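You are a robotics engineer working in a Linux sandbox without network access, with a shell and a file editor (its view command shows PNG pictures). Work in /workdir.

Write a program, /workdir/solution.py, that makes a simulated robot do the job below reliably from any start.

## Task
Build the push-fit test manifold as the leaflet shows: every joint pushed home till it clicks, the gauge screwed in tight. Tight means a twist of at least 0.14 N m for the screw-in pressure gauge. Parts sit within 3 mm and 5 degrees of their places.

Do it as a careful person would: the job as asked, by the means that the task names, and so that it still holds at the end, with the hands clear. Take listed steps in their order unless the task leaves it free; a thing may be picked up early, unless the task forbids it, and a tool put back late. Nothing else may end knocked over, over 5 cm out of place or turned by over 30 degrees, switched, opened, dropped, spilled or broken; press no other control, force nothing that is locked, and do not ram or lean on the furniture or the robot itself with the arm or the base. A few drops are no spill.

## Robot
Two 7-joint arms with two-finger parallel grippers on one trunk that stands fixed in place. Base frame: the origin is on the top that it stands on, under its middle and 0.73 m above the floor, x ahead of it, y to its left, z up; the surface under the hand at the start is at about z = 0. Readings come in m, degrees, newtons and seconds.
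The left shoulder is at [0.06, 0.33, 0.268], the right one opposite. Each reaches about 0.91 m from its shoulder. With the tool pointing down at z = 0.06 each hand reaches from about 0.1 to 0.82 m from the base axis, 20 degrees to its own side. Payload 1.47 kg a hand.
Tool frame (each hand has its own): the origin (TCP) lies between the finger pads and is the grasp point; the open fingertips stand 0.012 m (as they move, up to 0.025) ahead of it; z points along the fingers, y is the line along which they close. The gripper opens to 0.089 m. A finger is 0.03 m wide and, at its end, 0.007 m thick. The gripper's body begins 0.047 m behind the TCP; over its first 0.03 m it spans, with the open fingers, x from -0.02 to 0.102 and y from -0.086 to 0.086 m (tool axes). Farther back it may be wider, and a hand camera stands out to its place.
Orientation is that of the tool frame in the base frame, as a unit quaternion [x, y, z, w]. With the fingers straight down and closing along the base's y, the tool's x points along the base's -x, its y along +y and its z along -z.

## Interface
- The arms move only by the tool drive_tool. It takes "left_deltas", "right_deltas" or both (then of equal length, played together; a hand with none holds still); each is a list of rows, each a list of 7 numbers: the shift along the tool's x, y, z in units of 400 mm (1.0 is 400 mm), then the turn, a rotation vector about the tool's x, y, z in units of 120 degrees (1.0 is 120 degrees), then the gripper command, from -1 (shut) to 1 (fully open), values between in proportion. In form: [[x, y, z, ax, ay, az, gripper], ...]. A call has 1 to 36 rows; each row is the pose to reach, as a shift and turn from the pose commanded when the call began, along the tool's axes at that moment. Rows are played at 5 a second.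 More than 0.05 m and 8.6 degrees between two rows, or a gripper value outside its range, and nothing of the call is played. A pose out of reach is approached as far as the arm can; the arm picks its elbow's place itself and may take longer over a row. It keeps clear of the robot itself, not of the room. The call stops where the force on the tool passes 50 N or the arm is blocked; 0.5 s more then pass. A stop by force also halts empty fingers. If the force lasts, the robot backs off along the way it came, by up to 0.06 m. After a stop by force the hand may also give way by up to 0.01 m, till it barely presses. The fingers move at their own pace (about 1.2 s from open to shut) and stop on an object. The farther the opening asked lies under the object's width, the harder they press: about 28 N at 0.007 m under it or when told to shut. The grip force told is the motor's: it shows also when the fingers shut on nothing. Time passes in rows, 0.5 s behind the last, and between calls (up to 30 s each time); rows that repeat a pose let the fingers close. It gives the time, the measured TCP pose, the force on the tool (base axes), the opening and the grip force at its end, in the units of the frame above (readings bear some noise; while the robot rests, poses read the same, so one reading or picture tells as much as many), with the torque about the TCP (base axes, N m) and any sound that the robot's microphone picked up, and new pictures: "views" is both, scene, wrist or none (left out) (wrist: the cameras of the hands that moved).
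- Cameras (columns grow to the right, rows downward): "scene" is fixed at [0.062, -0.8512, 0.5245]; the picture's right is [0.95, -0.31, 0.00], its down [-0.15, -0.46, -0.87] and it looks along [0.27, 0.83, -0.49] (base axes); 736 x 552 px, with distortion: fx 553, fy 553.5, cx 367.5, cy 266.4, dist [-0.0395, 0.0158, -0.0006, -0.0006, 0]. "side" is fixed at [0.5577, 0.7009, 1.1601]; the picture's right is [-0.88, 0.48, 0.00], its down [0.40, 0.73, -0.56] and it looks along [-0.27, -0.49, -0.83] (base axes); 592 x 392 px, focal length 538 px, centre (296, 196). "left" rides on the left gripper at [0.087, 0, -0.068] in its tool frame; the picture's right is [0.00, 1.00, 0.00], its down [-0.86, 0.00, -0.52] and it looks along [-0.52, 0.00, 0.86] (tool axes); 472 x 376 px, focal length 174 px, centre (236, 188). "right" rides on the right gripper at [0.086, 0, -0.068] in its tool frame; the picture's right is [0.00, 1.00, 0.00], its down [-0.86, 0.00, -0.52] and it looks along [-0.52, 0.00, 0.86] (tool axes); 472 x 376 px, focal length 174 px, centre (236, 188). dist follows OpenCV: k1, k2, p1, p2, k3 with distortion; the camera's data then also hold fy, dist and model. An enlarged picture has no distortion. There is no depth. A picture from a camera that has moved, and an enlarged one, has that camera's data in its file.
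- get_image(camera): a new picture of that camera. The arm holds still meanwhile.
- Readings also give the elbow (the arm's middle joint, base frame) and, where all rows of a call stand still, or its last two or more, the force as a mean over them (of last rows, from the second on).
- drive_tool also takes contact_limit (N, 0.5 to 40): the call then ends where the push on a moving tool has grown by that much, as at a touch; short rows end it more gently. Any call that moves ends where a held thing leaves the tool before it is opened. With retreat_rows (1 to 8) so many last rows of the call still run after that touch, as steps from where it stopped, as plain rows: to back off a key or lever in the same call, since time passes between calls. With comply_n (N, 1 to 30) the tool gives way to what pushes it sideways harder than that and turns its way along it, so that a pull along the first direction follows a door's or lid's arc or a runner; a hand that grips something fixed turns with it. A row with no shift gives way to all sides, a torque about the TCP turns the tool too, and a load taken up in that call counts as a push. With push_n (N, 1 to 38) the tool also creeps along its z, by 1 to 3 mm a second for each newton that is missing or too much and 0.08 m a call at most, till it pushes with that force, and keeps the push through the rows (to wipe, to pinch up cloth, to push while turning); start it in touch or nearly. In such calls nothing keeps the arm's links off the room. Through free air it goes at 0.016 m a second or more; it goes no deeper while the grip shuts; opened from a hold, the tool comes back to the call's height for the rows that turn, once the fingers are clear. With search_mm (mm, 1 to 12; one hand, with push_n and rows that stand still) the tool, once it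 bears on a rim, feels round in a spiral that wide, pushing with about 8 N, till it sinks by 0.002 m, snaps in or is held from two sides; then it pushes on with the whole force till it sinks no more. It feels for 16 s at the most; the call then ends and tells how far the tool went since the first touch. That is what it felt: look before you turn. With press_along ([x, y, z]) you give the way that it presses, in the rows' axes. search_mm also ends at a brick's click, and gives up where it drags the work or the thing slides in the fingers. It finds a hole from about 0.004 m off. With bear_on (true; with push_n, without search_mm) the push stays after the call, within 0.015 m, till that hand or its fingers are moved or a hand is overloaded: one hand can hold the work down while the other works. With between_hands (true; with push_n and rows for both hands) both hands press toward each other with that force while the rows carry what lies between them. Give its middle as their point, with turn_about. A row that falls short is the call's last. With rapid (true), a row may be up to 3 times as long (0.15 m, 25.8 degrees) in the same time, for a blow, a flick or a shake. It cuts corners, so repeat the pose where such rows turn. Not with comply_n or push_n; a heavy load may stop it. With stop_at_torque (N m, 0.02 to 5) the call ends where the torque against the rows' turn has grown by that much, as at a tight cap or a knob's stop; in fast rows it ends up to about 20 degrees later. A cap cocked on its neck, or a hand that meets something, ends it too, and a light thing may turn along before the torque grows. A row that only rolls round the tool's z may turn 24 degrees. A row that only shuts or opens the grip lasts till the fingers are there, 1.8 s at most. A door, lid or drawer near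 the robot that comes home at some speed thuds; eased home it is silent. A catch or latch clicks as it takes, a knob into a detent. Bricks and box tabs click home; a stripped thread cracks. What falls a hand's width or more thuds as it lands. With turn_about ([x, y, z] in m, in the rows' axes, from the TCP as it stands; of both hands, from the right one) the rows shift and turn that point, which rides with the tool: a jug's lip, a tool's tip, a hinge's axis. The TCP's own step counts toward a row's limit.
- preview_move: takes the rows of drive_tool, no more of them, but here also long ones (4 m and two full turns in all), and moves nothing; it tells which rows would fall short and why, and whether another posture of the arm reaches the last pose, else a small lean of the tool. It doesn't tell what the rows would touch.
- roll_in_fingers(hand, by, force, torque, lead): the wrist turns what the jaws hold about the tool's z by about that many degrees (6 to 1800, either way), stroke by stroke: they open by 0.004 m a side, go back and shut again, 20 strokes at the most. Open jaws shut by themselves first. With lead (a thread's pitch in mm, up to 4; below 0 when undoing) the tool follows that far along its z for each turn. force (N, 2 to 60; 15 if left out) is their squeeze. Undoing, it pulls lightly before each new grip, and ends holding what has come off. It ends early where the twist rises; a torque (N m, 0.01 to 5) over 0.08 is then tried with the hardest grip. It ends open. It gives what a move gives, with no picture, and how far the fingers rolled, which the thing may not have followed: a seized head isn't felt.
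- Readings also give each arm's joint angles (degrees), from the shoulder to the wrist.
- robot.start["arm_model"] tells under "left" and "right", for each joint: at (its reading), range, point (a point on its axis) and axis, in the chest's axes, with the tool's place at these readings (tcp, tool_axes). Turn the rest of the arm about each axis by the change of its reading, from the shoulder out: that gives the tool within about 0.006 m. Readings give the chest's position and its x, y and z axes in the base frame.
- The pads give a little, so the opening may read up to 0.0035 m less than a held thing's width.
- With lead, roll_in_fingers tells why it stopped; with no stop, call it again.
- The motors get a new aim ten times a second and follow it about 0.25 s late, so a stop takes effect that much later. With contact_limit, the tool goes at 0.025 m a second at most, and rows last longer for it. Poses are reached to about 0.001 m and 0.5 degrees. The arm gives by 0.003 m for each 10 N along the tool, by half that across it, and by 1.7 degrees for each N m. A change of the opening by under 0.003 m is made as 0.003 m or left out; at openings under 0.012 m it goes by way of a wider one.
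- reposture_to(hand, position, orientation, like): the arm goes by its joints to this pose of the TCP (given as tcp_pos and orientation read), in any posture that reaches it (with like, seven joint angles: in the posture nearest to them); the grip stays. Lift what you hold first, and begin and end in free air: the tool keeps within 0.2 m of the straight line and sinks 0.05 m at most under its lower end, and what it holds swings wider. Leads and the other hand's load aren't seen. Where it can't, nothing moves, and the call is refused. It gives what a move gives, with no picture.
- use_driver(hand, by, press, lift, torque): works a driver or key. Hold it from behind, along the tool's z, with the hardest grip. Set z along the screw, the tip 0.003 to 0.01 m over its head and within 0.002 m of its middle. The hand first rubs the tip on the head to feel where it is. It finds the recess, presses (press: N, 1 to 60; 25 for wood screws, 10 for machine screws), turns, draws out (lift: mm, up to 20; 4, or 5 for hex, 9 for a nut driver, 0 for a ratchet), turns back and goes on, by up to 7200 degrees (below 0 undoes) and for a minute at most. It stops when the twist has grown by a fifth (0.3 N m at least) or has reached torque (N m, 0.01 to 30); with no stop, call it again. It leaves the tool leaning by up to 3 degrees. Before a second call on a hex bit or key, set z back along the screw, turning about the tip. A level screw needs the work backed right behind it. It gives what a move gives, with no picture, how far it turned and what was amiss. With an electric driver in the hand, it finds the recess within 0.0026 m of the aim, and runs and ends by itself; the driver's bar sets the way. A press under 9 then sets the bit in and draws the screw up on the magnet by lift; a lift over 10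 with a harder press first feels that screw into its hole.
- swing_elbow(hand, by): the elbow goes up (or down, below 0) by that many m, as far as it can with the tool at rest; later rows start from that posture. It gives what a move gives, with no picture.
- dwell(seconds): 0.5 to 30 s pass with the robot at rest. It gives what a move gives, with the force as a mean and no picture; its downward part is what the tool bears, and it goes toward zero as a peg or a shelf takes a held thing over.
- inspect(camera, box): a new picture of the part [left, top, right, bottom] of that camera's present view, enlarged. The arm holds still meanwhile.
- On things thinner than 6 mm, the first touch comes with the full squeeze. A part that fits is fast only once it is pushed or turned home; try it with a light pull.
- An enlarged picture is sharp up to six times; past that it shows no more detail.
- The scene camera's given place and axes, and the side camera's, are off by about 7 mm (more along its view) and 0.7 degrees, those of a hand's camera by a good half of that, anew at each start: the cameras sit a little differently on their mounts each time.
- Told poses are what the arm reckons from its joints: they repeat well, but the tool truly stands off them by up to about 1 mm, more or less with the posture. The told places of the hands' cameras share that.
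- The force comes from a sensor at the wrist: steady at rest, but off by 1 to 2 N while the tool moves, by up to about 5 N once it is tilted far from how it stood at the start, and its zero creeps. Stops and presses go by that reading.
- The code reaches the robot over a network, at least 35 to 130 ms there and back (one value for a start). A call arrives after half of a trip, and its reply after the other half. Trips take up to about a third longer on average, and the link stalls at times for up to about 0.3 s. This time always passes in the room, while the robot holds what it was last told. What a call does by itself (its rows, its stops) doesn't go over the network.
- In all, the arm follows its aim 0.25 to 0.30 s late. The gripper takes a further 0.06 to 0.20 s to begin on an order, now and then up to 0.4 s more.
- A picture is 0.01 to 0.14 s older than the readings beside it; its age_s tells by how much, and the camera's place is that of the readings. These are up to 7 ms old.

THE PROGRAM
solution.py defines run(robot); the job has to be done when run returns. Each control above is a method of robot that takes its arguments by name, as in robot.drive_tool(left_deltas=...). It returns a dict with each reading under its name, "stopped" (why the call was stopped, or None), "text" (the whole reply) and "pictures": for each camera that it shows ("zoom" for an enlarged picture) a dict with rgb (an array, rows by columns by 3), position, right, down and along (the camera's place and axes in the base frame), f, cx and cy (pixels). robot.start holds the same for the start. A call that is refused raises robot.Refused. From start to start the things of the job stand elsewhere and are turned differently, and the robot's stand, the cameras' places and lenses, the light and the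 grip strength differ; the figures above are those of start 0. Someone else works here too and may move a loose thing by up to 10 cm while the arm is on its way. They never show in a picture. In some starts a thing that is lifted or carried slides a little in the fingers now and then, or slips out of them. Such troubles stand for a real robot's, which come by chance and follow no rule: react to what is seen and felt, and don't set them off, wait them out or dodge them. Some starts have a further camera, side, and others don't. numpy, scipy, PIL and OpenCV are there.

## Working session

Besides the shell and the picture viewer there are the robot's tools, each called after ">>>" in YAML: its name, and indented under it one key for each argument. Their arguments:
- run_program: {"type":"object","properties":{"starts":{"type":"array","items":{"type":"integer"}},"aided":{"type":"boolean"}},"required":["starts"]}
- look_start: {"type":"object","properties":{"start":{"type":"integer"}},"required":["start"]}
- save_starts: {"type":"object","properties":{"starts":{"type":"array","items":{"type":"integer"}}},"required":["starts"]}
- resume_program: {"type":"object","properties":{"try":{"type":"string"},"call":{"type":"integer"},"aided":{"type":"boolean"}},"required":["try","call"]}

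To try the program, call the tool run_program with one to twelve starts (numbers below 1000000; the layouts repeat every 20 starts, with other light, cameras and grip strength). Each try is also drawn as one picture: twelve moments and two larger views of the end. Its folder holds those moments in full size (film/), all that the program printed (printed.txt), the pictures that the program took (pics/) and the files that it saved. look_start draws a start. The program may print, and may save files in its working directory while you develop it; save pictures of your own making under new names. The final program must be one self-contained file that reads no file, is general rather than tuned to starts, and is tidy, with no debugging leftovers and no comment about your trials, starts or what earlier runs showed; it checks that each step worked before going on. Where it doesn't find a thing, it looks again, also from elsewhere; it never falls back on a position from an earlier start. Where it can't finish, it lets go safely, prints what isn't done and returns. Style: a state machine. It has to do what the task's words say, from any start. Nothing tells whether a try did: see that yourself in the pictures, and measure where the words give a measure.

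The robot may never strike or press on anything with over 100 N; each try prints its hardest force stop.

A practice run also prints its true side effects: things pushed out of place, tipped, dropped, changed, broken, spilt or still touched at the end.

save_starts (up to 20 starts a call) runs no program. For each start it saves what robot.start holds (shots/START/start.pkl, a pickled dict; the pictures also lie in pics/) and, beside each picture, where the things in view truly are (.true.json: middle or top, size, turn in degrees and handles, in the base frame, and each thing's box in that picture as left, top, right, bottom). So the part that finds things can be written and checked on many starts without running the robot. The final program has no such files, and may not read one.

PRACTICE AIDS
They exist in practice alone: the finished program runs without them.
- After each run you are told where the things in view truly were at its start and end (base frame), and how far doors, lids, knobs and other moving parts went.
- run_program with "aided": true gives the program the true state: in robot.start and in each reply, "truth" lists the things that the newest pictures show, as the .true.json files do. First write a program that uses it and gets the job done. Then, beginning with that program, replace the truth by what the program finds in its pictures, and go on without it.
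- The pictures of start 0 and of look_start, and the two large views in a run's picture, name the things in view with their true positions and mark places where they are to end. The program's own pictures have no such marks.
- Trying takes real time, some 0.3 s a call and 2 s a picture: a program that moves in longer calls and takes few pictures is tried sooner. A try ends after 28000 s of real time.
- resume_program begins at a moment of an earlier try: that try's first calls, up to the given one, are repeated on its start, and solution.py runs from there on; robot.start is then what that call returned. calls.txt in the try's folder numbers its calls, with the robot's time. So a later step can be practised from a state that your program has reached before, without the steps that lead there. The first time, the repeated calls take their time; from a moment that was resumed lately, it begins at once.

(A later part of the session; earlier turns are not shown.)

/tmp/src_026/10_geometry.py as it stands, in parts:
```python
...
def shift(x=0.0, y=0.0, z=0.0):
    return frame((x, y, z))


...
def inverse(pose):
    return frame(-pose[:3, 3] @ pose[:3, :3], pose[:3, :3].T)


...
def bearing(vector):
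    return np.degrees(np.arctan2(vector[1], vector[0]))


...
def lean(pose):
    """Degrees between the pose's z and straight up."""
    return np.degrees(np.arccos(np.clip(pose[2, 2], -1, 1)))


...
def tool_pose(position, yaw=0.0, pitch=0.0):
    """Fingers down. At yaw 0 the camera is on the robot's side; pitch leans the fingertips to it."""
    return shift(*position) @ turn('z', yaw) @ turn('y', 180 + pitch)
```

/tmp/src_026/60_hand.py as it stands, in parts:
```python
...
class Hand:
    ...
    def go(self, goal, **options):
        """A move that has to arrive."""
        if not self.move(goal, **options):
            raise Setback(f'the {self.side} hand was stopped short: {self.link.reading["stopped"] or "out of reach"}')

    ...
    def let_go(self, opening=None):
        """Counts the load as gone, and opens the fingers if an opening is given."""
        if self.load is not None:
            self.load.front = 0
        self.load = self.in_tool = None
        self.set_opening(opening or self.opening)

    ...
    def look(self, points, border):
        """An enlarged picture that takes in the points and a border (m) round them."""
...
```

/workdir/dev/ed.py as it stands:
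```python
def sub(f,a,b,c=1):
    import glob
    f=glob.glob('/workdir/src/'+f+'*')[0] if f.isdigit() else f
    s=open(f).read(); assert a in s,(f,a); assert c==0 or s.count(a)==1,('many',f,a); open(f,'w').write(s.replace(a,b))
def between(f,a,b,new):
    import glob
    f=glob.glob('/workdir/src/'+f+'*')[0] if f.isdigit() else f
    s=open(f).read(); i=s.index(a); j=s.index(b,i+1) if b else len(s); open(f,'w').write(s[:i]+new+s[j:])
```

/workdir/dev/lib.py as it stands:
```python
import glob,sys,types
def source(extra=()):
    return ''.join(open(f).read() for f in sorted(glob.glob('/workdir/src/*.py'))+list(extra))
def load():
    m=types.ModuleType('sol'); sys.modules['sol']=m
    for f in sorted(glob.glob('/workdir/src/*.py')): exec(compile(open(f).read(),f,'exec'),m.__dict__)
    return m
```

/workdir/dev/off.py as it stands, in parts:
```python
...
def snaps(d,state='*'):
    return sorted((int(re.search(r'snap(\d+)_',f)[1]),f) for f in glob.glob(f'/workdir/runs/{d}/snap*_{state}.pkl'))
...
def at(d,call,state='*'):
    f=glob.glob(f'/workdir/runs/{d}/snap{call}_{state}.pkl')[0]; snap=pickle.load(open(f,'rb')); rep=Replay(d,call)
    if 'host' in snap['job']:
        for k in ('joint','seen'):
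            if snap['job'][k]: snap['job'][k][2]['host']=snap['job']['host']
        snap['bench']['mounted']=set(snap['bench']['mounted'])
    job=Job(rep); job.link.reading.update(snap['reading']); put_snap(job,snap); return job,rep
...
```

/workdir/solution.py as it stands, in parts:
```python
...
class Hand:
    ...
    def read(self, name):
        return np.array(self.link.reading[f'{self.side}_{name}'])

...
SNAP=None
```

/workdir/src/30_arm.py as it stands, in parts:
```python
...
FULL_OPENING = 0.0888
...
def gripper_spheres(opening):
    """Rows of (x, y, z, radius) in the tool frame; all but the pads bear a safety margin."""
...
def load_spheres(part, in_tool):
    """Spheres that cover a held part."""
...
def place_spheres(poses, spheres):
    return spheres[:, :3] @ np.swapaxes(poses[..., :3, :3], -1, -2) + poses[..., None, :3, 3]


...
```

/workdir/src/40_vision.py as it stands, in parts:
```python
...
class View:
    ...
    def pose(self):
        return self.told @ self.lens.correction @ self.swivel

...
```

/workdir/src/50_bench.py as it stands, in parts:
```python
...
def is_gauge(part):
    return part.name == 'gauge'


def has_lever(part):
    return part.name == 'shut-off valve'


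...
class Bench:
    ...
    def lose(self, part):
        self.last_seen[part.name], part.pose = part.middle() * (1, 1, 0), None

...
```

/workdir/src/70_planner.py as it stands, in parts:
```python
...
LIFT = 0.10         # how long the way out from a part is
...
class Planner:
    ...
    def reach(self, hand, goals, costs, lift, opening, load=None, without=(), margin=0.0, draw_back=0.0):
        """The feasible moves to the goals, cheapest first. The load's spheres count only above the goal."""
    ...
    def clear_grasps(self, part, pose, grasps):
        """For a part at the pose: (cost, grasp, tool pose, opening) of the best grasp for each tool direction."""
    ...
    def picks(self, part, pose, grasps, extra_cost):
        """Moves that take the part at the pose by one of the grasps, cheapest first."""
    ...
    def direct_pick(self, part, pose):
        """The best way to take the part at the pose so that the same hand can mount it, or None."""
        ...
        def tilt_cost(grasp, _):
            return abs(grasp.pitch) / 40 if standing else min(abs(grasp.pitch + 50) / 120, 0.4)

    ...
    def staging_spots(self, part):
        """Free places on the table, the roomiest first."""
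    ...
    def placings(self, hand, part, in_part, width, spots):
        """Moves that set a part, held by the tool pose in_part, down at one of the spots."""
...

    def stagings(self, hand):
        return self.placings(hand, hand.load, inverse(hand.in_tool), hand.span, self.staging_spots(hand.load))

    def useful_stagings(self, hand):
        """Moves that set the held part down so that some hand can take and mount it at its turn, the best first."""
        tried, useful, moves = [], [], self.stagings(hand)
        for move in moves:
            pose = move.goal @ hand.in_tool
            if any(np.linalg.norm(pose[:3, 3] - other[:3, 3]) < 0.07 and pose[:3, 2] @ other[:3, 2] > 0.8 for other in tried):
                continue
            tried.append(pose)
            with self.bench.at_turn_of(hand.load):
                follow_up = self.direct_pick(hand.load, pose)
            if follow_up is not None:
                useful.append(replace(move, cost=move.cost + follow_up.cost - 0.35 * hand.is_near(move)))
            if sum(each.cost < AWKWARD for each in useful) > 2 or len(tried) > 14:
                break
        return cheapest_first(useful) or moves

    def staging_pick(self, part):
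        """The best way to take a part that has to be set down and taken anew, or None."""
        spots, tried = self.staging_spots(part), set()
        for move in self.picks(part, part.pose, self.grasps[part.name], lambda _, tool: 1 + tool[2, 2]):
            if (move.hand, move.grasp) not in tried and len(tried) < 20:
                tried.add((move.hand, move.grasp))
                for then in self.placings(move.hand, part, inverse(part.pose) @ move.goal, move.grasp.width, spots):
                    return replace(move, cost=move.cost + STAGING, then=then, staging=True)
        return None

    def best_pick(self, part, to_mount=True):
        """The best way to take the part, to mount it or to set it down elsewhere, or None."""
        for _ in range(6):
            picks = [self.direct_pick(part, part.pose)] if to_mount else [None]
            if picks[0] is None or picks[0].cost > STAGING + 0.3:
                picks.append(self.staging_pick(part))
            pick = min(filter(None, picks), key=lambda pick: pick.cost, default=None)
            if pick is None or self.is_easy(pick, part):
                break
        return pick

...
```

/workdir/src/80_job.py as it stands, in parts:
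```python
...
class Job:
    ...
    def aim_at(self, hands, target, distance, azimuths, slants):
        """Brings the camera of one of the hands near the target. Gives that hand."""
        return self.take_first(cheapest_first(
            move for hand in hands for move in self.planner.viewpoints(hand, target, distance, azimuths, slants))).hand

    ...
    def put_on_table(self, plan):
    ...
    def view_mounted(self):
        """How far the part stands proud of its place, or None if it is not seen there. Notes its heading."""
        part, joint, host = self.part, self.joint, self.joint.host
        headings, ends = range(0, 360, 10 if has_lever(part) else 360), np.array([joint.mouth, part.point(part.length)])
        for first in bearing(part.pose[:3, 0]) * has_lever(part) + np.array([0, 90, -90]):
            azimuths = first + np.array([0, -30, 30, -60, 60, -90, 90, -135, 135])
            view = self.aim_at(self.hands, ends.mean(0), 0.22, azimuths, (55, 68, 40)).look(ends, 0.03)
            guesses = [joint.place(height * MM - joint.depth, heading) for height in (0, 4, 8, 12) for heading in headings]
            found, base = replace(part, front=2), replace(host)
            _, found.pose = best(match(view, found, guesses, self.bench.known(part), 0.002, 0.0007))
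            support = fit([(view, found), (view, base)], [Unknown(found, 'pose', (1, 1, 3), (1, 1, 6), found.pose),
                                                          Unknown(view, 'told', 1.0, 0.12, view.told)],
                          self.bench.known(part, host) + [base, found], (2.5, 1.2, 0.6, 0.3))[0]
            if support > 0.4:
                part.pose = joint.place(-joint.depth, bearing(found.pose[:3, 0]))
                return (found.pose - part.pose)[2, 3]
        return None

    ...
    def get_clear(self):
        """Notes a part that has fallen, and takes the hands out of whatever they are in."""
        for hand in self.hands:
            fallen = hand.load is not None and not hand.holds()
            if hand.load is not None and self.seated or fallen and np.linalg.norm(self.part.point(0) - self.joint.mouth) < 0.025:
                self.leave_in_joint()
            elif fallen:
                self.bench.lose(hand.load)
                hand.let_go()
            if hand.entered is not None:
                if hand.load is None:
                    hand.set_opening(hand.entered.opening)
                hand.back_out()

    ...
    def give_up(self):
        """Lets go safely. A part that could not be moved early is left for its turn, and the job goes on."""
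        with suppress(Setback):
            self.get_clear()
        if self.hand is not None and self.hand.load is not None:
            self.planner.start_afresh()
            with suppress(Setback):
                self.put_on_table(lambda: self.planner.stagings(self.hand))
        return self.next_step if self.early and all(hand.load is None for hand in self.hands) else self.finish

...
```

```bash
cd /workdir; cat runs/028_start125/printed.txt; grep -n "==\|stopped\|left the" runs/028_start125/log.txt | sed 's/  */ /g' | cut -c1-200 | head -120
```

```text
grip: the gauge fitting has moved
approach: the gauge fitting is no longer where it was
carry: the right arm was stopped on its way: stopped (right hand): the held thing left the tool; the commanded pose is now the measured one
grip: the lift was stopped
search: the right arm was stopped on its way: stopped (right hand): the held thing left the tool; the commanded pose is now the measured one
carry: the right arm was stopped on its way: stopped (right hand): the held thing left the tool; the commanded pose is now the measured one
The manifold is built.
clock 1086.5 cpu 326
1:== survey None call 0
6:== calibrate None call 14
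23:== search None call 36
35:== next_step None call 50
36:== search yellow pipe call 50
37:== approach yellow pipe call 50
68:== grip yellow pipe call 70 pitch -75 [-22. 0. 12.] cost 3.24 right
80:== set_down yellow pipe call 78
87:84 drive r 12 {'contact_limit': 3} t 188.5 [150.3 85.5 30. ] F [0.1 0.2 0.9] T [-0.06 0. 0. ] w 0.0147 28.0 stopped in row 9 (right hand): the force on the tool changed by as much as was asked; the
97:== next_step yellow pipe call 88
98:== search red pipe call 88
99:== approach red pipe call 88
108:== grip red pipe call 95 pitch 0 [ -0. 0. 100.] cost 1.07 left
120:== carry red pipe call 103
128:== align red pipe call 109
143:== seat red pipe call 114
148:== push red pipe call 116
161:== release red pipe call 122
164:== check red pipe call 124
165:== next_step red pipe call 124
166:== search blue pipe call 124
167:== approach blue pipe call 124
181:== grip blue pipe call 135 pitch 0 [-0. 0. 51.] cost 0.15 right
193:== carry blue pipe call 143
201:== align blue pipe call 149
216:== seat blue pipe call 154
221:== push blue pipe call 156
234:== release blue pipe call 162
237:== check blue pipe call 164
238:== next_step blue pipe call 164
239:== search green pipe call 164
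240:== approach green pipe call 164
249:== grip green pipe call 171 pitch -15 [-6. 0. 68.] cost 1.01 right
261:== carry green pipe call 179
269:== align green pipe call 185
292:== seat green pipe call 193
297:== push green pipe call 195
310:== release green pipe call 201
313:== check green pipe call 203
314:== next_step green pipe call 203
315:== search gauge fitting call 203
316:== approach gauge fitting call 203
328:== grip gauge fitting call 209 pitch -75 [-19. 0. 15.] cost 2.02 right
334:== recover gauge fitting call 211
337:== search gauge fitting call 213
338:== approach gauge fitting call 213
348:== recover gauge fitting call 216
350:== search gauge fitting call 217
358:== approach gauge fitting call 226
365:== grip gauge fitting call 229 pitch -90 [-13. 0. 10.] cost 1.87 right
377:== carry gauge fitting call 237
385:== align gauge fitting call 243
400:== seat gauge fitting call 248
405:== push gauge fitting call 250
420:== release gauge fitting call 257
423:== check gauge fitting call 259
424:== next_step gauge fitting call 259
425:== search gauge call 259
426:== approach gauge call 259
438:== grip gauge call 265 pitch 0 [-0. 0. 36.] cost 0.59 right
450:== carry gauge call 273
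451:274 repos r 0 t 476.0 [ 528.8 -328. 324.6] F [0. 0.1 0.2] T [-0.01 0.01 -0.01] w 0.0195 1.7 [ -6 -8 2 112 10 70 13] stopped (right hand): the held thing left the tool; the commanded pose is now th
452:!! setback the right arm was stopped on its way: stopped (right hand): the held thing left the tool; the commanded pose is now the measured one
453:== recover gauge call 274
455:== search gauge call 275
461:== approach gauge call 283
468:== grip gauge call 286 pitch 30 [ 9. 0. 36.] cost 3.09 right
476:292 drive r 6 t 504.5 [ 557.5 -303.2 70.9] F [-0.5 -0.2 -0.1] T [ 0.03 -0.06 -0.04] w 0.0305 0.8 stopped in row 6 (right hand): the held thing left the tool; the commanded pose is now the measured
477:!! setback the lift was stopped
478:== recover gauge call 292
479:== search gauge call 292
480:293 repos r 0 t 506.3 [ 568.3 -324.2 109.6] F [-1.5 -3.5 10. ] T [ 0.05 -0.19 -0.09] w 0.0 22.6 [ -3 19 -2 113 18 54 43] stopped (right hand): the held thing left the tool; the commanded pose is n
481:!! setback the right arm was stopped on its way: stopped (right hand): the held thing left the tool; the commanded pose is now the measured one
482:== recover gauge call 293
483:== search gauge call 293
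491:== approach gauge call 303
498:== grip gauge call 306 pitch 0 [-0. 0. 36.] cost 0.87 right
510:== carry gauge call 314
518:== align gauge call 320
533:== seat gauge call 325
538:== screw gauge call 327
542:331 roll_ r 0 {'by': 1800, 'lead': 1.4, 'torque': 0.2, 'force': 25} t 664.1 [315.1 0.1 231.4] F [-0.6 0.3 0.6] T [-0.05 -0.11 0.01] w 0.0735 0.1 the twist at the wrist rose to the torque asked for
543:== release gauge call 331
546:== check gauge call 333
551:== next_step gauge call 336
552:== search relief valve call 336
553:== approach relief valve call 336
564:== grip relief valve call 341 pitch -45 [-13. 0. 17.] cost 0.76 right
576:== carry relief valve call 349
584:== align relief valve call 355
599:== seat relief valve call 360
604:== push relief valve call 362
613:== release relief valve call 366
616:== check relief valve call 368
617:== next_step relief valve call 368
618:== search shut-off valve call 368
619:== approach shut-off valve call 368
633:== grip shut-off valve call 376 pitch -60 [-17. 0. 16.] cost 1.90 right
645:== carry shut-off valve call 384
646:385 repos r 0 t 751.9 [209.1 4.1 211.7] F [0.2 1. 5.9] T [0.01 0.04 0.01] w 0.0 21.9 [ 59 -14 13 134 -9 67 117] stopped (right hand): the held thing left the tool; the commanded pose is now the me
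647:!! setback the right arm was stopped on its way: stopped (right hand): the held thing left the tool; the commanded pose is now the measured one
648:== recover shut-off valve call 385
650:== search shut-off valve call 386
661:== approach shut-off valve call 398
676:== grip shut-off valve call 406 pitch -75 [-12. 0. 43.] cost 2.35 left
688:== carry shut-off valve call 414
698:== align shut-off valve call 422
713:== seat shut-off valve call 427
718:== push shut-off valve call 429
727:== release shut-off valve call 433
730:== check shut-off valve call 435
738:== twist shut-off valve call 441
750:== check shut-off valve call 452
756:== twist shut-off valve call 456
767:== check shut-off valve call 466
772:== next_step shut-off valve call 469
773:== search yellow pipe call 469
774:== approach yellow pipe call 469
786:== grip yellow pipe call 475 pitch -45 [-23. 0. 49.] cost 1.11 right
798:== carry yellow pipe call 483
```

```bash
cd /workdir; sed -n '468,492p' runs/028_start125/log.txt | sed 's/  */ /g; s/\[ /[/g; s/ \]/]/g' | cut -c1-250; echo; sed -n '/== approach shut-off/,/== recover/p' runs/028_start123/log.txt | sed 's/  */ /g; s/\[ /[/g; s/ \]/]/g' | cut -c1-220 | head -50; ls runs/028_start123/ | head -80
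```

```text
== grip gauge call 286 pitch 30 [9. 0. 36.] cost 3.09 right
287 drive r 5 t 496.5 [557.3 -303.7 70.4] F [0. -0.1 0.1] T [0.02 -0.01 -0.02] w 0.07 0.0 
 fit 63 gauge support 0.74 moved [1.7 1.1 -0.] [0. 0. -3.8] at [547.9 -287.2 4.6] lean 45.5
 fit 63 gauge support 0.73 moved [1.7 1.1 -0.] [0. 0. -3.8] at [547.9 -287.2 4.6] lean 45.5
 resemblance 0.26 grip
289 drive r 1 t 498.2 [557.8 -303.5 64.2] F [0.1 0.2 0.2] T [-0.02 0.01 -0.01] w 0.07 0.0 
290 drive r 10 {'contact_limit': 6} t 500.8 [557.3 -303.7 35.8] F [-0.6 -0.1 0.1] T [0.01 -0.09 -0.04] w 0.07 0.0 
291 drive r 1 t 502.9 [557.4 -303.8 36.1] F [-0.7 0. 0.5] T [0.01 -0.09 -0.04] w 0.0505 27.8 
292 drive r 6 t 504.5 [557.5 -303.2 70.9] F [-0.5 -0.2 -0.1] T [0.03 -0.06 -0.04] w 0.0305 0.8 stopped in row 6 (right hand): the held thing left the tool; the commanded pose is now the measured one ['stopped in row 6 (right hand): the held thing lef
!! setback the lift was stopped
== recover gauge call 292
== search gauge call 292
293 repos r 0 t 506.3 [568.3 -324.2 109.6] F [-1.5 -3.5 10.] T [0.05 -0.19 -0.09] w 0.0 22.6 [-3 19 -2 113 18 54 43] stopped (right hand): the held thing left the tool; the commanded pose is now the measured one ['stopped (right hand): the held thing
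!! setback the right arm was stopped on its way: stopped (right hand): the held thing left the tool; the commanded pose is now the measured one
== recover gauge call 293
== search gauge call 293
294 repos r 0 t 507.9 [561.1 -309. 217.7] F [-0.8 0.8 0.2] T [-0.1 -0.11 -0.01] w 0.0 22.6 [5 6 -3 111 0 62 62] 
295 drive r 1 t 509.3 [561.5 -309.7 217.] F [-0.1 0.2 0.6] T [-0.04 -0.03 0.] w 0.04 0.1 
299 repos r 0 t 513.0 [563.5 -219.7 266.9] F [-0.2 -0.2 0.] T [0.01 -0.03 0.] w 0.04 0.1 [9 2 6 110 -9 62 -20] 
300 repos r 0 t 514.0 [508.2 -166.3 205.1] F [-0.1 0.1 0.3] T [-0.01 -0.03 0.] w 0.04 0.1 [13 2 10 119 -11 58 -28] 
301 repos r 0 t 516.0 [550.8 -283. 167.6] F [0.2 0.3 0.2] T [-0.05 0. 0.] w 0.04 0.0 [12 14 0 109 -18 67 -54] 
302 drive r 1 t 516.8 [550.8 -283. 167.6] F [0. 0.4 0.1] T [-0.06 -0.03 0.01] w 0.04 0.0 
 pin_down gauge [541. -320. 22.] True [538.9 -308.8 19.5] [0.04 -0.73 0.69]
== approach gauge call 303
304 repos r 0 t 522.7 [541.9 -366.1 109.1] F [-0.4 0. 0.] T [0.02 -0.02 -0.09] w 0.04 0.0 [-19 26 -4 108 44 76 -139] 

== approach shut-off valve call 81
82 repos l 0 t 218.0 [219.9 520.2 430.7] F [-0.7 0.3 -0.3] T [-0.07 -0.06 0.01] w 0.0432 0.1 [-44 -29 0 109 -7 112 150] 
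83 drive l 1 t 218.7 [219.8 520.2 430.5] F [-0.3 0.5 -0.1] T [-0.1 -0.01 0.02] w 0.0432 0.1 
84 drive r 1 t 220.1 [220.1 -520.1 429.5] F [0.7 -0.4 -0.3] T [0.08 0.13 0.] w 0.0471 0.1 
85 repos r 0 t 223.7 [268.3 -399.6 128.2] F [0.4 -0.7 -0.7] T [0.11 0.13 -0.03] w 0.0471 0.1 [-16 -15 -4 150 1 75 3] 
86 drive r 1 t 224.5 [268.1 -399.9 128.1] F [0.5 -0.4 -0.2] T [0.07 0.1 0.] w 0.0471 0.1 
 fit 11 shut-off valve support 0.62 moved [-0.8 -0.2 0.6] [-1. -0.6 -0.4] at [242. -388.9 20.1] lean 92.2
 resemblance 0.37 approach
 fit 12 shut-off valve support 0.62 moved [-1. -2.2 1.4] [-2.4 -1.3 -3.4] at [241.5 -388.7 19.6] lean 92.1
 resemblance 0.37 approach
 fit 13 shut-off valve support 0.53 moved [-1. 0.4 -0.] [0.6 -0.3 0.] at [174.6 -359.7 17.5] lean 87.7
 resemblance 0.12 approach
== grip shut-off valve call 87 pitch -120 [-17. 0. 4.] cost 3.84 right
88 drive r 5 t 230.5 [237.8 -387.2 72.2] F [0.4 -0.3 -0.1] T [0.06 0.08 0.01] w 0.0471 0.1 
 fit 14 shut-off valve support 0.58 moved [0.4 -0.2 0.] [0.2 -0.1 -0.1] at [242.4 -389.2 20.4] lean 92.3
 fit 14 shut-off valve support 0.62 moved [0.4 -0.2 0.] [0.2 -0.1 -0.1] at [242.4 -389.2 20.4] lean 92.3
 resemblance 0.22 grip
90 drive r 1 t 231.9 [238. -387.3 66.1] F [0.5 -0.6 0.] T [0.09 0.07 -0.01] w 0.0471 0.1 
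91 drive r 10 {'contact_limit': 6} t 234.4 [238.3 -387.1 37.8] F [0.6 -0.4 -0.3] T [0.06 0.11 0.01] w 0.0471 0.0 
92 drive r 1 t 236.0 [237.9 -387. 37.6] F [0.5 -0.5 0.] T [0.06 0.09 0.01] w 0.0255 28.4 
93 drive r 6 t 237.7 [238. -387.4 73.] F [0.4 -0.4 -0.6] T [0.06 0.06 -0.01] w 0.0255 27.7 
94 drive r 4 t 239.1 [265.4 -398.8 130.5] F [0.1 -0.3 -0.7] T [0.06 0.05 -0.01] w 0.0255 28.0 
 in_tool [13.7 -0. 14.4] [-0.875 -0.001 0.484]
 fit 15 shut-off valve support 0.53 moved [0.3 -0.2 -2.] [6.7 -1.7 0.2] at [270.3 -401.2 111.3] lean 91.2
== set_down shut-off valve call 95
!! setback no way to get a hand there
== recover shut-off valve call 95
calls.txt
film
film.png
fit001a.jpg
fit002a.jpg
fit003a.jpg
fit004a.jpg
fit004b.jpg
fit005a.jpg
fit006a.jpg
fit007a.jpg
fit008a.jpg
fit009a.jpg
fit010a.jpg
fit011a.jpg
fit012a.jpg
fit013a.jpg
fit014a.jpg
fit014b.jpg
fit015a.jpg
fit016a.jpg
fit017a.jpg
fit018a.jpg
fit019a.jpg
fit020a.jpg
fit021a.jpg
fit022a.jpg
fit023a.jpg
fit024a.jpg
fit025a.jpg
fit026a.jpg
fit027a.jpg
fits
log.pkl
log.txt
pics
poses.pkl
printed.txt
snap0_survey.pkl
snap100_recover.pkl
snap100_set_down.pkl
snap101_recover.pkl
snap101_set_down.pkl
snap102_recover.pkl
snap102_set_down.pkl
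snap103_recover.pkl
snap103_set_down.pkl
snap104_recover.pkl
snap104_set_down.pkl
snap105_recover.pkl
snap105_set_down.pkl
snap106_recover.pkl
snap106_set_down.pkl
snap107_recover.pkl
snap107_set_down.pkl
snap108_finish.pkl
snap108_give_up.pkl
snap108_set_down.pkl
snap14_calibrate.pkl
snap36_search.pkl
snap55_approach.pkl
snap55_next_step.pkl
snap55_search.pkl
snap59_grip.pkl
snap67_set_down.pkl
snap81_approach.pkl
snap81_next_step.pkl
snap81_search.pkl
snap87_grip.pkl
snap95_recover.pkl
snap95_set_down.pkl
snap97_recover.pkl
snap97_set_down.pkl
snap98_recover.pkl
snap98_set_down.pkl
snap99_recover.pkl
snap99_set_down.pkl
solution.py
```

```bash
cd /workdir; cp -r src /tmp/src_028; cat > /tmp/e1.py <<'E'
import sys; sys.path.insert(0,'dev')
from ed import *
sub('70','''    def stagings(self, hand):
        return self.placings(hand, hand.load, inverse(hand.in_tool), hand.span, self.staging_spots(hand.load))
''','''    def lowerings(self, hand, spots, fall):
        """Moves that bring the held part down however it sits in the fingers, so that it sinks so far at most when let go."""
        part, opening = hand.load, min(hand.span + 0.016, FULL_OPENING)
        load = load_spheres(part, hand.in_tool)
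        spheres = np.vstack([gripper_spheres(opening), gripper_spheres(hand.span), load])
        tools = np.reshape([tool_pose(place, yaw, pitch) for place in spots
                            for yaw in range(0, 360, 45) for pitch in range(-54, 55, 6)], (-1, 4, 4))
        tools[:, 2, 3] -= (place_spheres(tools, spheres)[..., 2] - spheres[:, 3]).min(1)
        falls = (tools @ hand.in_tool @ shift(z=part.length / 2))[:, 2, 3] - part.radius
        keep = falls < min(fall, falls.min(initial=1) + 0.005)
        return self.reach(hand, tools[keep], 100 * falls[keep], LIFT, opening, load, (part,), -0.001)

    def stagings(self, hand, fall=0.012):
        """Moves that set the held part down: in one of its stances, or else with a short fall."""
        spots = self.staging_spots(hand.load)
        return self.placings(hand, hand.load, inverse(hand.in_tool), hand.span, spots) or self.lowerings(hand, spots, fall)
''')
sub('70','''        spots, tried = self.staging_spots(part), set()
        for move in self.picks(part, part.pose, self.grasps[part.name], lambda _, tool: 1 + tool[2, 2]):
''','''        def tilt_cost(grasp, tool):     # the gauge has to come nearer to standing each time
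            return 1 + tool[2, 2] + (abs(grasp.pitch) / 40 if is_gauge(part) else 0)

        spots, tried = self.staging_spots(part), set()
        for move in self.picks(part, part.pose, self.grasps[part.name], tilt_cost):
''')
sub('80','''self.put_on_table(lambda: self.planner.stagings(self.hand))''','''self.put_on_table(lambda: self.planner.stagings(self.hand, fall=np.inf))''')
sub('80','''                self.bench.lose(hand.load)
                hand.let_go()
''','''                self.bench.lose(hand.load)
                hand.let_go(hand.span)
''')
sub('80','''        for first in bearing(part.pose[:3, 0]) * has_lever(part) + np.array([0, 90, -90]):
            azimuths = first + np.array([0, -30, 30, -60, 60, -90, 90, -135, 135])
            view = self.aim_at(self.hands, ends.mean(0), 0.22, azimuths, (55, 68, 40)).look(ends, 0.03)
''','''        sides, slants = np.array([0, -30, 30, -60, 60, -90, 90, -135, 135]), (55, 68, 40)
        if has_lever(part):     # from high up the lever shows whichever way it faces
            sides, slants = bearing(part.pose[:3, 0]) + sides[:5], (32, 20, 40, 10)
        for first in (0, 90, -90):
            view = self.aim_at(self.hands, ends.mean(0), 0.22, first + sides, slants).look(ends, 0.03)
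''')
E
python /tmp/e1.py; cd dev; cat > t50.py <<'E'
from off import *
d='028_start123'
c=95; job,rep=at(d,c,'set_down'); h=job.hand; pl=job.planner; part=h.load; b=job.bench
t=time.time(); ms=pl.stagings(h); print(len(ms),time.time()-t)
for m in ms[:5]: print(m.cost, m.goal[:3,3], m.goal[2,:3], (m.goal@h.in_tool)[2])
t=time.time(); ms=pl.useful_stagings(h); print(len(ms),time.time()-t)
for m in ms[:5]: print(m.cost, m.goal[:3,3], m.goal[2,:3], (m.goal@h.in_tool)[2])
d='028_start125'; c=snaps(d,'carry')[0][0]; job,rep=at(d,c,'carry'); h=job.hand; pl=job.planner
print(h.load.name, len(pl.stagings(h)))
ms=pl.stagings(h,np.inf)
for m in ms[:5]: print(m.cost, m.goal[:3,3], m.goal[2,:3], (m.goal@h.in_tool)[2])
d='028_start134'; job,rep=at(d,311,'approach'); pl=job.planner; part=job.part
print(part.name, lean(part.pose)); m=pl.best_pick(part); print(m.cost,m.grasp.pitch,m.staging, lean(m.then.goal@inverse(m.goal)@part.pose))
E
python t50.py
```

```text
150 0.6591851711273193
0.38187546547146395 [ 0.4    -0.54    0.0353] [-0.5    0.    -0.866] [-0.4539  0.8909  0.0185  0.0159]
0.3840816990694384 [ 0.46   -0.34    0.0353] [-0.5    0.    -0.866] [-0.4539  0.8909  0.0185  0.0159]
0.42049372674269775 [ 0.24   -0.54    0.0353] [-0.5    0.    -0.866] [-0.4539  0.8909  0.0185  0.0159]
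0.4384965056424875 [ 0.4    -0.54    0.0353] [-0.5    0.    -0.866] [-0.4539  0.8909  0.0185  0.0159]
0.47109532594530723 [ 0.24   -0.54    0.0323] [-0.5878  0.     -0.809 ] [-0.4505  0.8843  0.1229  0.0126]
3 14.132478475570679
2.2891407852462136 [ 0.46   -0.34    0.0353] [-0.5    0.    -0.866] [-0.4539  0.8909  0.0185  0.0159]
3.3243213682145347 [ 0.24   -0.54    0.0353] [-0.5    0.    -0.866] [-0.4539  0.8909  0.0185  0.0159]
3.457018868399418 [ 0.4    -0.54    0.0353] [-0.5    0.    -0.866] [-0.4539  0.8909  0.0185  0.0159]
red pipe 0
3.6185286494514646 [0.52   0.44   0.0645] [ 0.809   0.     -0.5878] [-0.713   0.3957  0.5788  0.0053]
3.645056078719152 [0.58   0.3    0.0645] [ 0.809   0.     -0.5878] [-0.713   0.3957  0.5788  0.0053]
3.6531800574539153 [0.4    0.54   0.0645] [ 0.809   0.     -0.5878] [-0.713   0.3957  0.5788  0.0053]
3.7412191885335173 [0.4    0.54   0.0645] [ 0.809   0.     -0.5878] [-0.713   0.3957  0.5788  0.0053]
3.7721432308917833 [0.58   0.3    0.0638] [-0.809   0.     -0.5878] [ 0.703  -0.3871  0.5967  0.0053]
gauge 90.0165636966831
5.543156978851462 -90 True 90.0
```

```bash
cd /workdir/dev; cat > t51.py <<'E'
from off import *
d='028_start134'; job,rep=at(d,311,'approach'); pl=job.planner; part=job.part
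print(part.pose, pl.barred)
ch=pl.clear_grasps(part,part.pose,pl.grasps['gauge'])
for c,g,t,o in sorted(ch,key=lambda c:c[1].pitch): print(g.pitch, round(c,2), t[2].round(3), round(o,3))
ms=pl.picks(part, part.pose, pl.grasps['gauge'], lambda g,t: 1+t[2,2]+abs(g.pitch)/40)
spots=pl.staging_spots(part)
for m in ms[:30]:
    p=pl.placings(m.hand, part, inverse(part.pose) @ m.goal, m.grasp.width, spots)
    print(m.hand.side,m.grasp.pitch,round(m.cost,2),len(p), p and lean(p[0].goal@inverse(m.goal)@part.pose))
E
python t51.py
```

```text
[[-0.0053  0.3119  0.9501  0.5738]
 [-0.0153  0.95   -0.3119  0.2808]
 [-0.9999 -0.0162 -0.0003  0.025 ]
 [ 0.      0.      0.      1.    ]] []
-135 0.19 [-0.707 -0.    -0.707  0.037] 0.07
-135 0.71 [-0.683  0.259 -0.683  0.036] 0.07
-135 0.71 [-0.683 -0.259 -0.683  0.036] 0.07
-120 0.19 [-0.5   -0.    -0.866  0.037] 0.07
-120 0.71 [-0.483  0.259 -0.837  0.037] 0.07
-120 0.71 [-0.483 -0.259 -0.837  0.037] 0.07
-105 0.19 [-0.259 -0.    -0.966  0.036] 0.07
-105 0.71 [-0.25   0.259 -0.933  0.035] 0.07
-105 0.71 [-0.25  -0.259 -0.933  0.035] 0.07
-90 0.19 [ 0.    -0.    -1.     0.033] 0.07
-90 0.71 [ 0.     0.259 -0.966  0.032] 0.07
-90 0.71 [ 0.    -0.259 -0.966  0.032] 0.07
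-75 0.39 [ 0.259 -0.    -0.966  0.036] 0.07
105 0.21 [ 0.259  0.    -0.966  0.036] 0.07
105 0.71 [ 0.25  -0.259 -0.933  0.035] 0.07
105 0.91 [ 0.25   0.259 -0.933  0.035] 0.07
120 0.19 [ 0.5    0.    -0.866  0.037] 0.07
120 0.71 [ 0.483 -0.259 -0.837  0.037] 0.07
120 0.71 [ 0.483  0.259 -0.837  0.037] 0.07
135 0.19 [ 0.707  0.    -0.707  0.037] 0.07
135 0.71 [ 0.683 -0.259 -0.683  0.036] 0.07
135 0.71 [ 0.683  0.259 -0.683  0.036] 0.07
left -90 2.74 96 90.0
left -90 3.02 96 90.0
left -105 3.22 89 90.0
left 105 3.31 84 90.0
left 105 3.34 84 90.0
left -90 3.36 96 89.99999999999999
left 105 3.4 84 90.0
left -90 3.5 96 89.99999999999999
left -105 3.51 89 90.0
left -105 3.62 89 89.99999999999999
left -105 3.67 89 89.99999999999999
left 105 3.84 84 90.0
left -105 3.85 89 90.0
left 105 4.0 79 89.99999999999999
left 105 4.0 84 90.0
left -120 4.01 67 90.0
left -105 4.01 89 90.0
left 105 4.04 79 89.99999999999999
left 120 4.1 58 89.99999999999999
left 120 4.11 58 89.99999999999999
left -105 4.15 89 90.0
left 105 4.19 84 90.0
left -120 4.2 67 89.99999999999999
left 105 4.23 79 89.99999999999999
left -120 4.24 67 89.99999999999999
right 120 4.27 20 89.99999999999999
left -120 4.28 67 90.0
left 120 4.31 58 89.99999999999999
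left 120 4.37 58 89.99999999999999
right -120 4.4 21 90.0
```

```bash
cd /workdir; cat > /tmp/e1.py <<'E'
import sys; sys.path.insert(0,'dev')
from ed import *
sub('70','''                follow_up = self.direct_pick(hand.load, pose)
''','''                follow_up = self.direct_pick(hand.load, pose)
                if follow_up is None and is_gauge(hand.load):
                    follow_up = self.staging_pick(hand.load, pose)
''')
sub('70','''    def staging_pick(self, part):
        """The best way to take a part that has to be set down and taken anew, or None."""''','''    def staging_pick(self, part, pose):
        """The best way to take the part at the pose if it has to be set down and taken anew, or None."""''')
sub('70','self.picks(part, part.pose, self.grasps[part.name], tilt_cost)','self.picks(part, pose, self.grasps[part.name], tilt_cost)')
sub('70','self.placings(move.hand, part, inverse(part.pose) @ move.goal,','self.placings(move.hand, part, inverse(pose) @ move.goal,')
sub('70','picks.append(self.staging_pick(part))','picks.append(self.staging_pick(part, part.pose))')
E
python /tmp/e1.py; grep -n "staging_pick" dev/*.py | head; cd dev; cat > t51.py <<'E'
from off import *
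d='028_start134'
print(snaps(d,'set_down')[-8:])
c=[c for c,f in snaps(d,'set_down') if c>311][0]
job,rep=at(d,c,'set_down'); pl=job.planner; part=job.part; h=job.hand
t=time.time(); ms=pl.useful_stagings(h); print(len(ms),time.time()-t)
for m in ms[:5]: print(m.cost, m.goal[:3,3], m.goal[2,:3], (m.goal@h.in_tool)[:3,2])
part.pose=ms[0].goal@h.in_tool; h.load=None
m=pl.best_pick(part); print(m.cost,m.grasp.pitch,m.staging, lean(m.then.goal@inverse(m.goal)@part.pose))
E
python t51.py
```

```text
dev/t33.py:22:        mv=pl.staging_pick(p); r='   X'
[(385, '/workdir/runs/028_start134/snap385_set_down.pkl'), (406, '/workdir/runs/028_start134/snap406_set_down.pkl'), (427, '/workdir/runs/028_start134/snap427_set_down.pkl'), (448, '/workdir/runs/028_start134/snap448_set_down.pkl'), (469, '/workdir/runs/028_start134/snap469_set_down.pkl'), (490, '/workdir/runs/028_start134/snap490_set_down.pkl'), (511, '/workdir/runs/028_start134/snap511_set_down.pkl'), (532, '/workdir/runs/028_start134/snap532_set_down.pkl')]
15 15.656135559082031
5.291841999067929 [0.5755 0.2896 0.0333] [ 0.0106  0.0387 -0.9992] [-0.5    0.866  0.   ]
5.318891058064518 [0.4791 0.3894 0.0333] [ 0.0106  0.0387 -0.9992] [-0. -1.  0.]
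5.445173859523864 [0.4087 0.534  0.0333] [ 0.0106  0.0387 -0.9992] [ 0.866 -0.5    0.   ]
5.572188145464278 [0.3991 0.5294 0.0333] [ 0.0106  0.0387 -0.9992] [-0. -1.  0.]
5.622478116449393 [0.4809 0.4106 0.0333] [ 0.0106  0.0387 -0.9992] [0. 1. 0.]
4.5210575932464865 45 True 0.0
```

```bash
cd /workdir; cat dev/build.py dev/x_run.py; cat dev/x_drop.py; ls runs/028_start120/snap*check* runs/028_start132/snap*check* runs/028_start139/snap*check*
```

```text
import sys,glob,zlib,base64; sys.path.insert(0,'/workdir/dev')
import lib
# build.py [dbg] [rundir:snapname] [extra files]
a=sys.argv[1:]; extra=[]; tail=''
if a and a[0]=='dbg':
    extra=['/workdir/dev/hooks.py','/workdir/dev/x_run.py']; a=a[1:]; snap=None
    if a and ':' in a[0]:
        d,c=a[0].split(':'); f=sorted(glob.glob(f'/workdir/runs/{d}/snap{c}*.pkl'))[0]; print(f); snap=base64.b64encode(zlib.compress(open(f,'rb').read())).decode(); a=a[1:]
    tail=f'\nSNAP={snap!r}\n'
open('/workdir/solution.py','w').write(lib.source(extra+a)+tail)

def _rgb(view):
    t=view.tone; g=t[...,2]-(t[...,0]+t[...,1])/3
    return np.clip(np.exp(np.dstack([g+t[...,0],g,g+t[...,1]]))-8,0,255).astype(np.uint8)
def run(robot):
    import os,sys
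    rec=Recorder(robot); snap=SNAP and pickle.loads(zlib.decompress(base64.b64decode(SNAP)))
    if snap:
        rec.n=snap['n']; rec.start=dict(snap['reading']); rec.start.update({k:v for k,v in robot.start.items() if k!='pictures'}); rec.start['pictures']={s:dict(f=f,cx=c[0],cy=c[1],rgb=np.zeros((376,472,3))) for s,(f,c) in snap['cams'].items()}
    job=Job(rec); G=globals(); fit0=fit; cnt=[0]; os.makedirs('fits',exist_ok=True); state=['']
    def fit1(pairs,unknowns,others,widths):
        before=[b.pose for _,b in pairs]; r=fit0(pairs,unknowns,others,widths)
        if state[0] in('survey','calibrate') or (pairs[0][1].front==2 and len(unknowns)==1 and isinstance(unknowns[0],GripUnknown)): return r
        return draw(pairs,others,r,before)
    def draw(pairs,others,r,before):
        cnt[0]+=1; ims={}
        for (v,b),s,p0 in zip(pairs,r,before):
            if v.tone.shape[0]>400: continue
            im=ims.setdefault(id(v),_rgb(v)); o=Outline(v,b,list(others),.001)
            if len(o.points):
                for p,u in zip(o.pixels,o.pull(.00035)[1]): im[int(round(p[1])),int(round(p[0]))]=(0,255,0) if u>.5 else (255,0,255)
            if b.front==2 and job.hand.in_tool is not None: rec.note('   in_tool',np.round(job.hand.in_tool[:3,3]*1000,1),np.round(job.hand.in_tool[:3,2],3))
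            rec.note('   fit',cnt[0],b.name,'support %.2f'%s,'moved',np.round((b.pose-p0)[:3,3]*1000,1),np.round(rotation_vector(b.pose@inverse(p0)),1),'at',np.round(b.pose[:3,3]*1000,1),'lean %.1f'%lean(b.pose))
        if state[0] in('align','carry','check','exp','grip','approach') and False:
            pickle.dump(([(v.tone.astype(np.float16),v.told,v.lens.correction,v.lens.table,v.focal,v.centre,[(x.name,[(p.corners.astype(np.float32),p.colour) for p in x.pieces],x.pose,x.front) for x in v.scenery],b.name,b.pose,b.front,b.sunk) for v,b in pairs]),open(f'fit{cnt[0]:03d}.pkl','wb'))
        for k,im in enumerate(ims.values()):
            cv2.putText(im,f'{cnt[0]} {state[0]} '+' '.join('%.2f'%s for s in r),(3,12),0,.45,(255,255,0),1); cv2.imwrite(f'fit{cnt[0]:03d}{"abcdefgh"[k]}.jpg',im[:,:,::-1],[1,95])
        return r
    G['fit']=fit1
    fl0=Hand.find_load
    def fl(h,views,others):
        p0=h.load.pose; r=fl0(h,views,others); prs=[(v,h.load) for v in views]
        os_=[Outline(v,h.load,list(others),.001) for v in views]
        draw(prs,others,[float(o.pull(.00035)[1].sum()/max(len(o.points),20)) for o in os_],[p0]*len(views)); return r
    Hand.find_load=fl
    def wrap(name):
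        f=getattr(job,name)
        def g():
            state[0]=name; t=time.process_time(); mv=job.hand and job.hand.entered
            rec.note('==',name,job.part and job.part.name,'call',rec.n,*(('pitch',mv.grasp.pitch,np.round(mv.grasp.pose[:3,3]*1000),'cost %.2f'%mv.cost,mv.hand.side) if name=='grip' else ()))
            pickle.dump(take_snap(job,name,rec.n),open(f'snap{rec.n}_{name}.pkl','wb'))
            try: return f()
            except Setback as e: rec.note('!! setback',e); raise
        g.__name__=name; setattr(job,name,g)
    for name in 'survey calibrate search approach grip set_down take_out carry align seat push release press twist screw check recover give_up finish next_step'.split():
        if hasattr(job,name): wrap(name)
    pin0=Bench.pin_down
    def pin(b,p,views,place):
        st=state[0]; state[0]='survey'; r=pin0(b,p,views,place); state[0]=st
        rec.note('   pin_down',p.name,np.round(place*1000),r,*((np.round(p.middle()*1000,1),np.round(p.pose[:3,2],2)) if r else ()))
        return r
    Bench.pin_down=pin
    res0=Bench.resemblance
    def res(b,p,v):
        r=res0(b,p,v)
        if state[0]!='survey': rec.note('   resemblance %.2f'%r,state[0])
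        return r
    Bench.resemblance=res
    play0=Hand.play
    def play(h,poses,**o):
        r=play0(h,poses,**o)
        if h.load is not None and state[0] in('align','seat','push','exp') and job.seen:
            rec.note('      end-mouth',np.round((h.load.pose[:3,3]-job.seen.mouth)*1000,1),'aimed',np.round(((poses[-1]@h.in_tool)[:3,3]-job.seen.mouth)*1000,1),'lean %.1f'%lean(h.load.pose))
        return r
    Hand.play=play
    if snap:
        put_snap(job,snap); job.survey=getattr(job,snap['state'])
        if 'experiment' in G: state[0]='exp'; job.survey=lambda: experiment(job,rec)
    try: job.run()
    finally:
        pickle.dump(dict(poses={x.name:x.pose for x in job.bench.known()},extent=job.bench.extent,lens=[(h.lens.correction,h.lens.white,h.lens.table) for h in job.hands]),open('poses.pkl','wb'))
        print('clock',job.link.reading['clock'],'cpu',round(time.process_time()))

import zlib,base64
def _enc(job,v):
    if isinstance(v,Hand): return ('@hand',v.side)
    if isinstance(v,Body): return ('@body',v.name)
    if isinstance(v,(Joint,Grasp,Move)): return ('@obj',type(v).__name__,{k:_enc(job,x) for k,x in v.__dict__.items()})
    return v
def _dec(job,v):
    if isinstance(v,tuple) and len(v) and isinstance(v[0],str):
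        if v[0]=='@hand': return job.hands[v[1]=='left']
        if v[0]=='@body': return (job.bench.parts|job.bench.fixtures)[v[1]]
        if v[0]=='@obj': return globals()[v[1]](**{k:_dec(job,x) for k,x in v[2].items()})
    return v
def take_snap(job,state,n):
    b=job.bench
    return dict(state=state,n=n,reading={k:v for k,v in job.link.reading.items() if k!='pictures'},cams={h.side:(h.focal,h.centre) for h in job.hands},clicks=job.link.clicks,
      job={k:_enc(job,v) for k,v in job.__dict__.items() if k not in('link','bench','hands','planner','overviews','view','sought') and not callable(v)},
      bench={k:v for k,v in b.__dict__.items() if k not in('parts','fixtures')},bodies={k:(x.pose,x.sunk,x.front) for k,x in (b.parts|b.fixtures).items()},
      hands=[({k:_enc(job,v) for k,v in h.__dict__.items() if k not in('link','other','arm','lens')},dict(h.lens.__dict__)) for h in job.hands])
def put_snap(job,s):
    b=job.bench; b.__dict__.update(s['bench']); job.link.clicks=s['clicks']
    for k,(p,su,fr) in s['bodies'].items(): x=(b.parts|b.fixtures)[k]; x.pose,x.sunk,x.front=p,su,fr
    job.__dict__.update({k:_dec(job,v) for k,v in s['job'].items()})
    for h,(d,l) in zip(job.hands,s['hands']): h.__dict__.update({k:_dec(job,v) for k,v in d.items()}); h.lens.__dict__.update(l)

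_grip=Job.grip; _dropped={}
def _grip_drop(job):
    nxt=_grip(job); name=job.part.name; rnd=np.random.default_rng(int(abs(job.link.robot.start['left_tcp_pos'][0])*1e5)+len(_dropped)*7+len(job.bench.mounted))
    if name not in _dropped:
        _dropped[name]=1
        if rnd.random()<0.45:
            h=job.hand; job.link.robot.note('   DROP',name); h.move(shift(*rnd.uniform(-.012,.012,2))@h.aim); h.set_opening(h.span+.008); h.set_opening(0); h.confirm_hold()
    return nxt
Job.grip=_grip_drop
runs/028_start120/snap122_check.pkl
runs/028_start120/snap158_check.pkl
runs/028_start120/snap194_check.pkl
runs/028_start120/snap229_check.pkl
runs/028_start120/snap265_check.pkl
runs/028_start120/snap301_check.pkl
runs/028_start120/snap339_check.pkl
runs/028_start120/snap354_check.pkl
runs/028_start120/snap368_check.pkl
runs/028_start120/snap382_check.pkl
runs/028_start120/snap397_check.pkl
runs/028_start120/snap411_check.pkl
runs/028_start120/snap426_check.pkl
runs/028_start120/snap440_check.pkl
runs/028_start120/snap455_check.pkl
runs/028_start120/snap469_check.pkl
runs/028_start120/snap483_check.pkl
runs/028_start120/snap497_check.pkl
runs/028_start120/snap512_check.pkl
runs/028_start132/snap199_check.pkl
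runs/028_start132/snap240_check.pkl
runs/028_start132/snap275_check.pkl
runs/028_start132/snap313_check.pkl
runs/028_start132/snap347_check.pkl
runs/028_start132/snap392_check.pkl
runs/028_start132/snap456_check.pkl
runs/028_start132/snap474_check.pkl
runs/028_start132/snap488_check.pkl
runs/028_start132/snap532_check.pkl
runs/028_start132/snap566_check.pkl
runs/028_start132/snap582_check.pkl
runs/028_start132/snap597_check.pkl
runs/028_start132/snap612_check.pkl
runs/028_start132/snap627_check.pkl
runs/028_start132/snap640_check.pkl
runs/028_start132/snap653_check.pkl
runs/028_start139/snap109_check.pkl
runs/028_start139/snap144_check.pkl
runs/028_start139/snap179_check.pkl
runs/028_start139/snap217_check.pkl
runs/028_start139/snap254_check.pkl
runs/028_start139/snap292_check.pkl
runs/028_start139/snap328_check.pkl
runs/028_start139/snap344_check.pkl
runs/028_start139/snap357_check.pkl
runs/028_start139/snap413_check.pkl
runs/028_start139/snap450_check.pkl
runs/028_start139/snap467_check.pkl
runs/028_start139/snap480_check.pkl
runs/028_start139/snap495_check.pkl
```

```bash
cd /workdir; cat > dev/build.py <<'E'
import sys,glob,zlib,base64; sys.path.insert(0,'/workdir/dev')
import lib
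# build.py [dbg] [rundir:snapname ...] [extra files]
a=sys.argv[1:]; extra=[]; tail=''
if a and a[0]=='dbg':
    extra=['/workdir/dev/hooks.py','/workdir/dev/x_run.py']; a=a[1:]; snaps=[]
    while a and ':' in a[0]:
        d,c=a[0].split(':'); f=sorted(glob.glob(f'/workdir/runs/{d}/snap{c}*.pkl'))[0]; print(f); snaps.append(base64.b64encode(zlib.compress(open(f,'rb').read())).decode()); a=a[1:]
    tail=f'\nSNAP={snaps!r}\n'
open('/workdir/solution.py','w').write(lib.source(extra+a)+tail)
E
python - <<'E'
p='/workdir/dev/x_run.py'; s=open(p).read()
s=s.replace("snap=SNAP and pickle.loads(zlib.decompress(base64.b64decode(SNAP)))","snap=SNAP and min((pickle.loads(zlib.decompress(base64.b64decode(x))) for x in SNAP),key=lambda x:sum(np.abs(np.array(x['reading'][k])-robot.start[k]).sum() for k in('left_joint angles','right_joint angles','clock')))")
open(p,'w').write(s)
E
python dev/build.py dbg 028_start120:339_check 028_start132:456_check 028_start139:328_check 028_start134:311_approach 028_start123:95_set_down
```

```text
/workdir/runs/028_start120/snap339_check.pkl
/workdir/runs/028_start132/snap456_check.pkl
/workdir/runs/028_start139/snap328_check.pkl
/workdir/runs/028_start134/snap311_approach.pkl
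/workdir/runs/028_start123/snap95_set_down.pkl
```

>>> resume_program:
  try: "028_start120"
  call: 339

```text
start 120: the program ran to its end; ended at 940 s after 119 calls; force stops 0; side effects: none; picture: runs/029_start120/film.png
truly, at the start (base frame, m): red-taped copper pipe middle [0.345, 0.385, 0.07], turned -90.0 degrees; blue-taped copper pipe middle [0.345, 0.325, 0.043], turned -90.0 degrees; green-taped copper pipe middle [0.265, 0.385, 0.055], turned -90.0 degrees; push-fit gauge fitting middle [0.376, -0.017, 0.013], turned -160.0 degrees; screw-in pressure gauge middle [0.425, -0.101, 0.022], turned -178.0 degrees; push-fit relief valve middle [0.221, -0.437, 0.012], turned -83.0 degrees; push-fit shut-off valve middle [0.388, -0.221, 0.016], turned 93.0 degrees; yellow-taped copper pipe middle [0.384, 0.142, 0.008], turned -45.0 degrees; push-fit stop end middle [0.091, -0.231, 0.016], turned -59.0 degrees; leaflet middle [0.551, 0.174, 0.133], turned -84.0 degrees
truly, at the end (base frame, m): red-taped copper pipe middle [0.265, 0.05, 0.117], turned -86.0 degrees; blue-taped copper pipe middle [0.265, 0.145, 0.09], turned -51.0 degrees; green-taped copper pipe middle [0.265, -0.045, 0.102], turned 164.0 degrees; push-fit gauge fitting middle [0.265, 0.05, 0.183], turned 45.0 degrees; screw-in pressure gauge middle [0.265, 0.05, 0.214], turned -128.0 degrees; push-fit relief valve middle [0.265, -0.045, 0.166], turned -34.0 degrees; push-fit shut-off valve middle [0.26, 0.145, 0.144], turned -91.0 degrees; yellow-taped copper pipe middle [0.265, 0.145, 0.191], turned 19.0 degrees; push-fit stop end middle [0.265, 0.145, 0.216], turned 127.0 degrees
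The manifold is built.
clock 939.9 cpu 45
```

```bash
cd /workdir; grep -A7 "== check shut\|== twist" runs/029_start120/log.txt | grep "==\|fit" | sed 's/  */ /g' | cut -c1-160; ls runs/029_start120/*.jpg | head -5
```

```text
== check shut-off valve call 339
 fit 1 shut-off valve support 0.76 moved [-1.1 0. 1.6] [ 0.9 -0. 3.3] at [265.3 143.9 108.6] lean 0.9
 fit 1 blue pipe support 0.83 moved [0. 0. 0.] [0. 0. 0.] at [265. 144.7 52. ] lean 0.0
== twist shut-off valve call 343
== check shut-off valve call 353
 fit 2 shut-off valve support 0.80 moved [-0. 0.9 1.2] [ 0.1 -1.4 1.2] at [264.6 145. 108.2] lean 1.4
 fit 2 blue pipe support 0.82 moved [0. 0. 0.] [0. 0. 0.] at [265. 144.7 52. ] lean 0.0
== next_step shut-off valve call 356
== search yellow pipe call 356
== approach yellow pipe call 356
== check shut-off valve call 435
 fit 26 shut-off valve support 0.73 moved [-0.4 -0.4 0.5] [-0.3 -0.2 3.4] at [264.7 144.3 107.5] lean 0.4
 fit 26 blue pipe support 0.84 moved [0. 0. 0.] [0. 0. 0.] at [265. 144.7 52. ] lean 0.0
== twist shut-off valve call 441
== check shut-off valve call 452
 fit 27 shut-off valve support 0.73 moved [-0.6 -1.4 0.4] [-0.2 -0.3 0.2] at [264.7 144.3 107.4] lean 0.4
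 fit 27 blue pipe support 0.83 moved [0. 0. 0.] [0. 0. 0.] at [265. 144.7 52. ] lean 0.0
== next_step shut-off valve call 456
== finish shut-off valve call 456
runs/029_start120/fit001a.jpg
runs/029_start120/fit002a.jpg
runs/029_start120/fit003a.jpg
runs/029_start120/fit004a.jpg
runs/029_start120/fit005a.jpg
```

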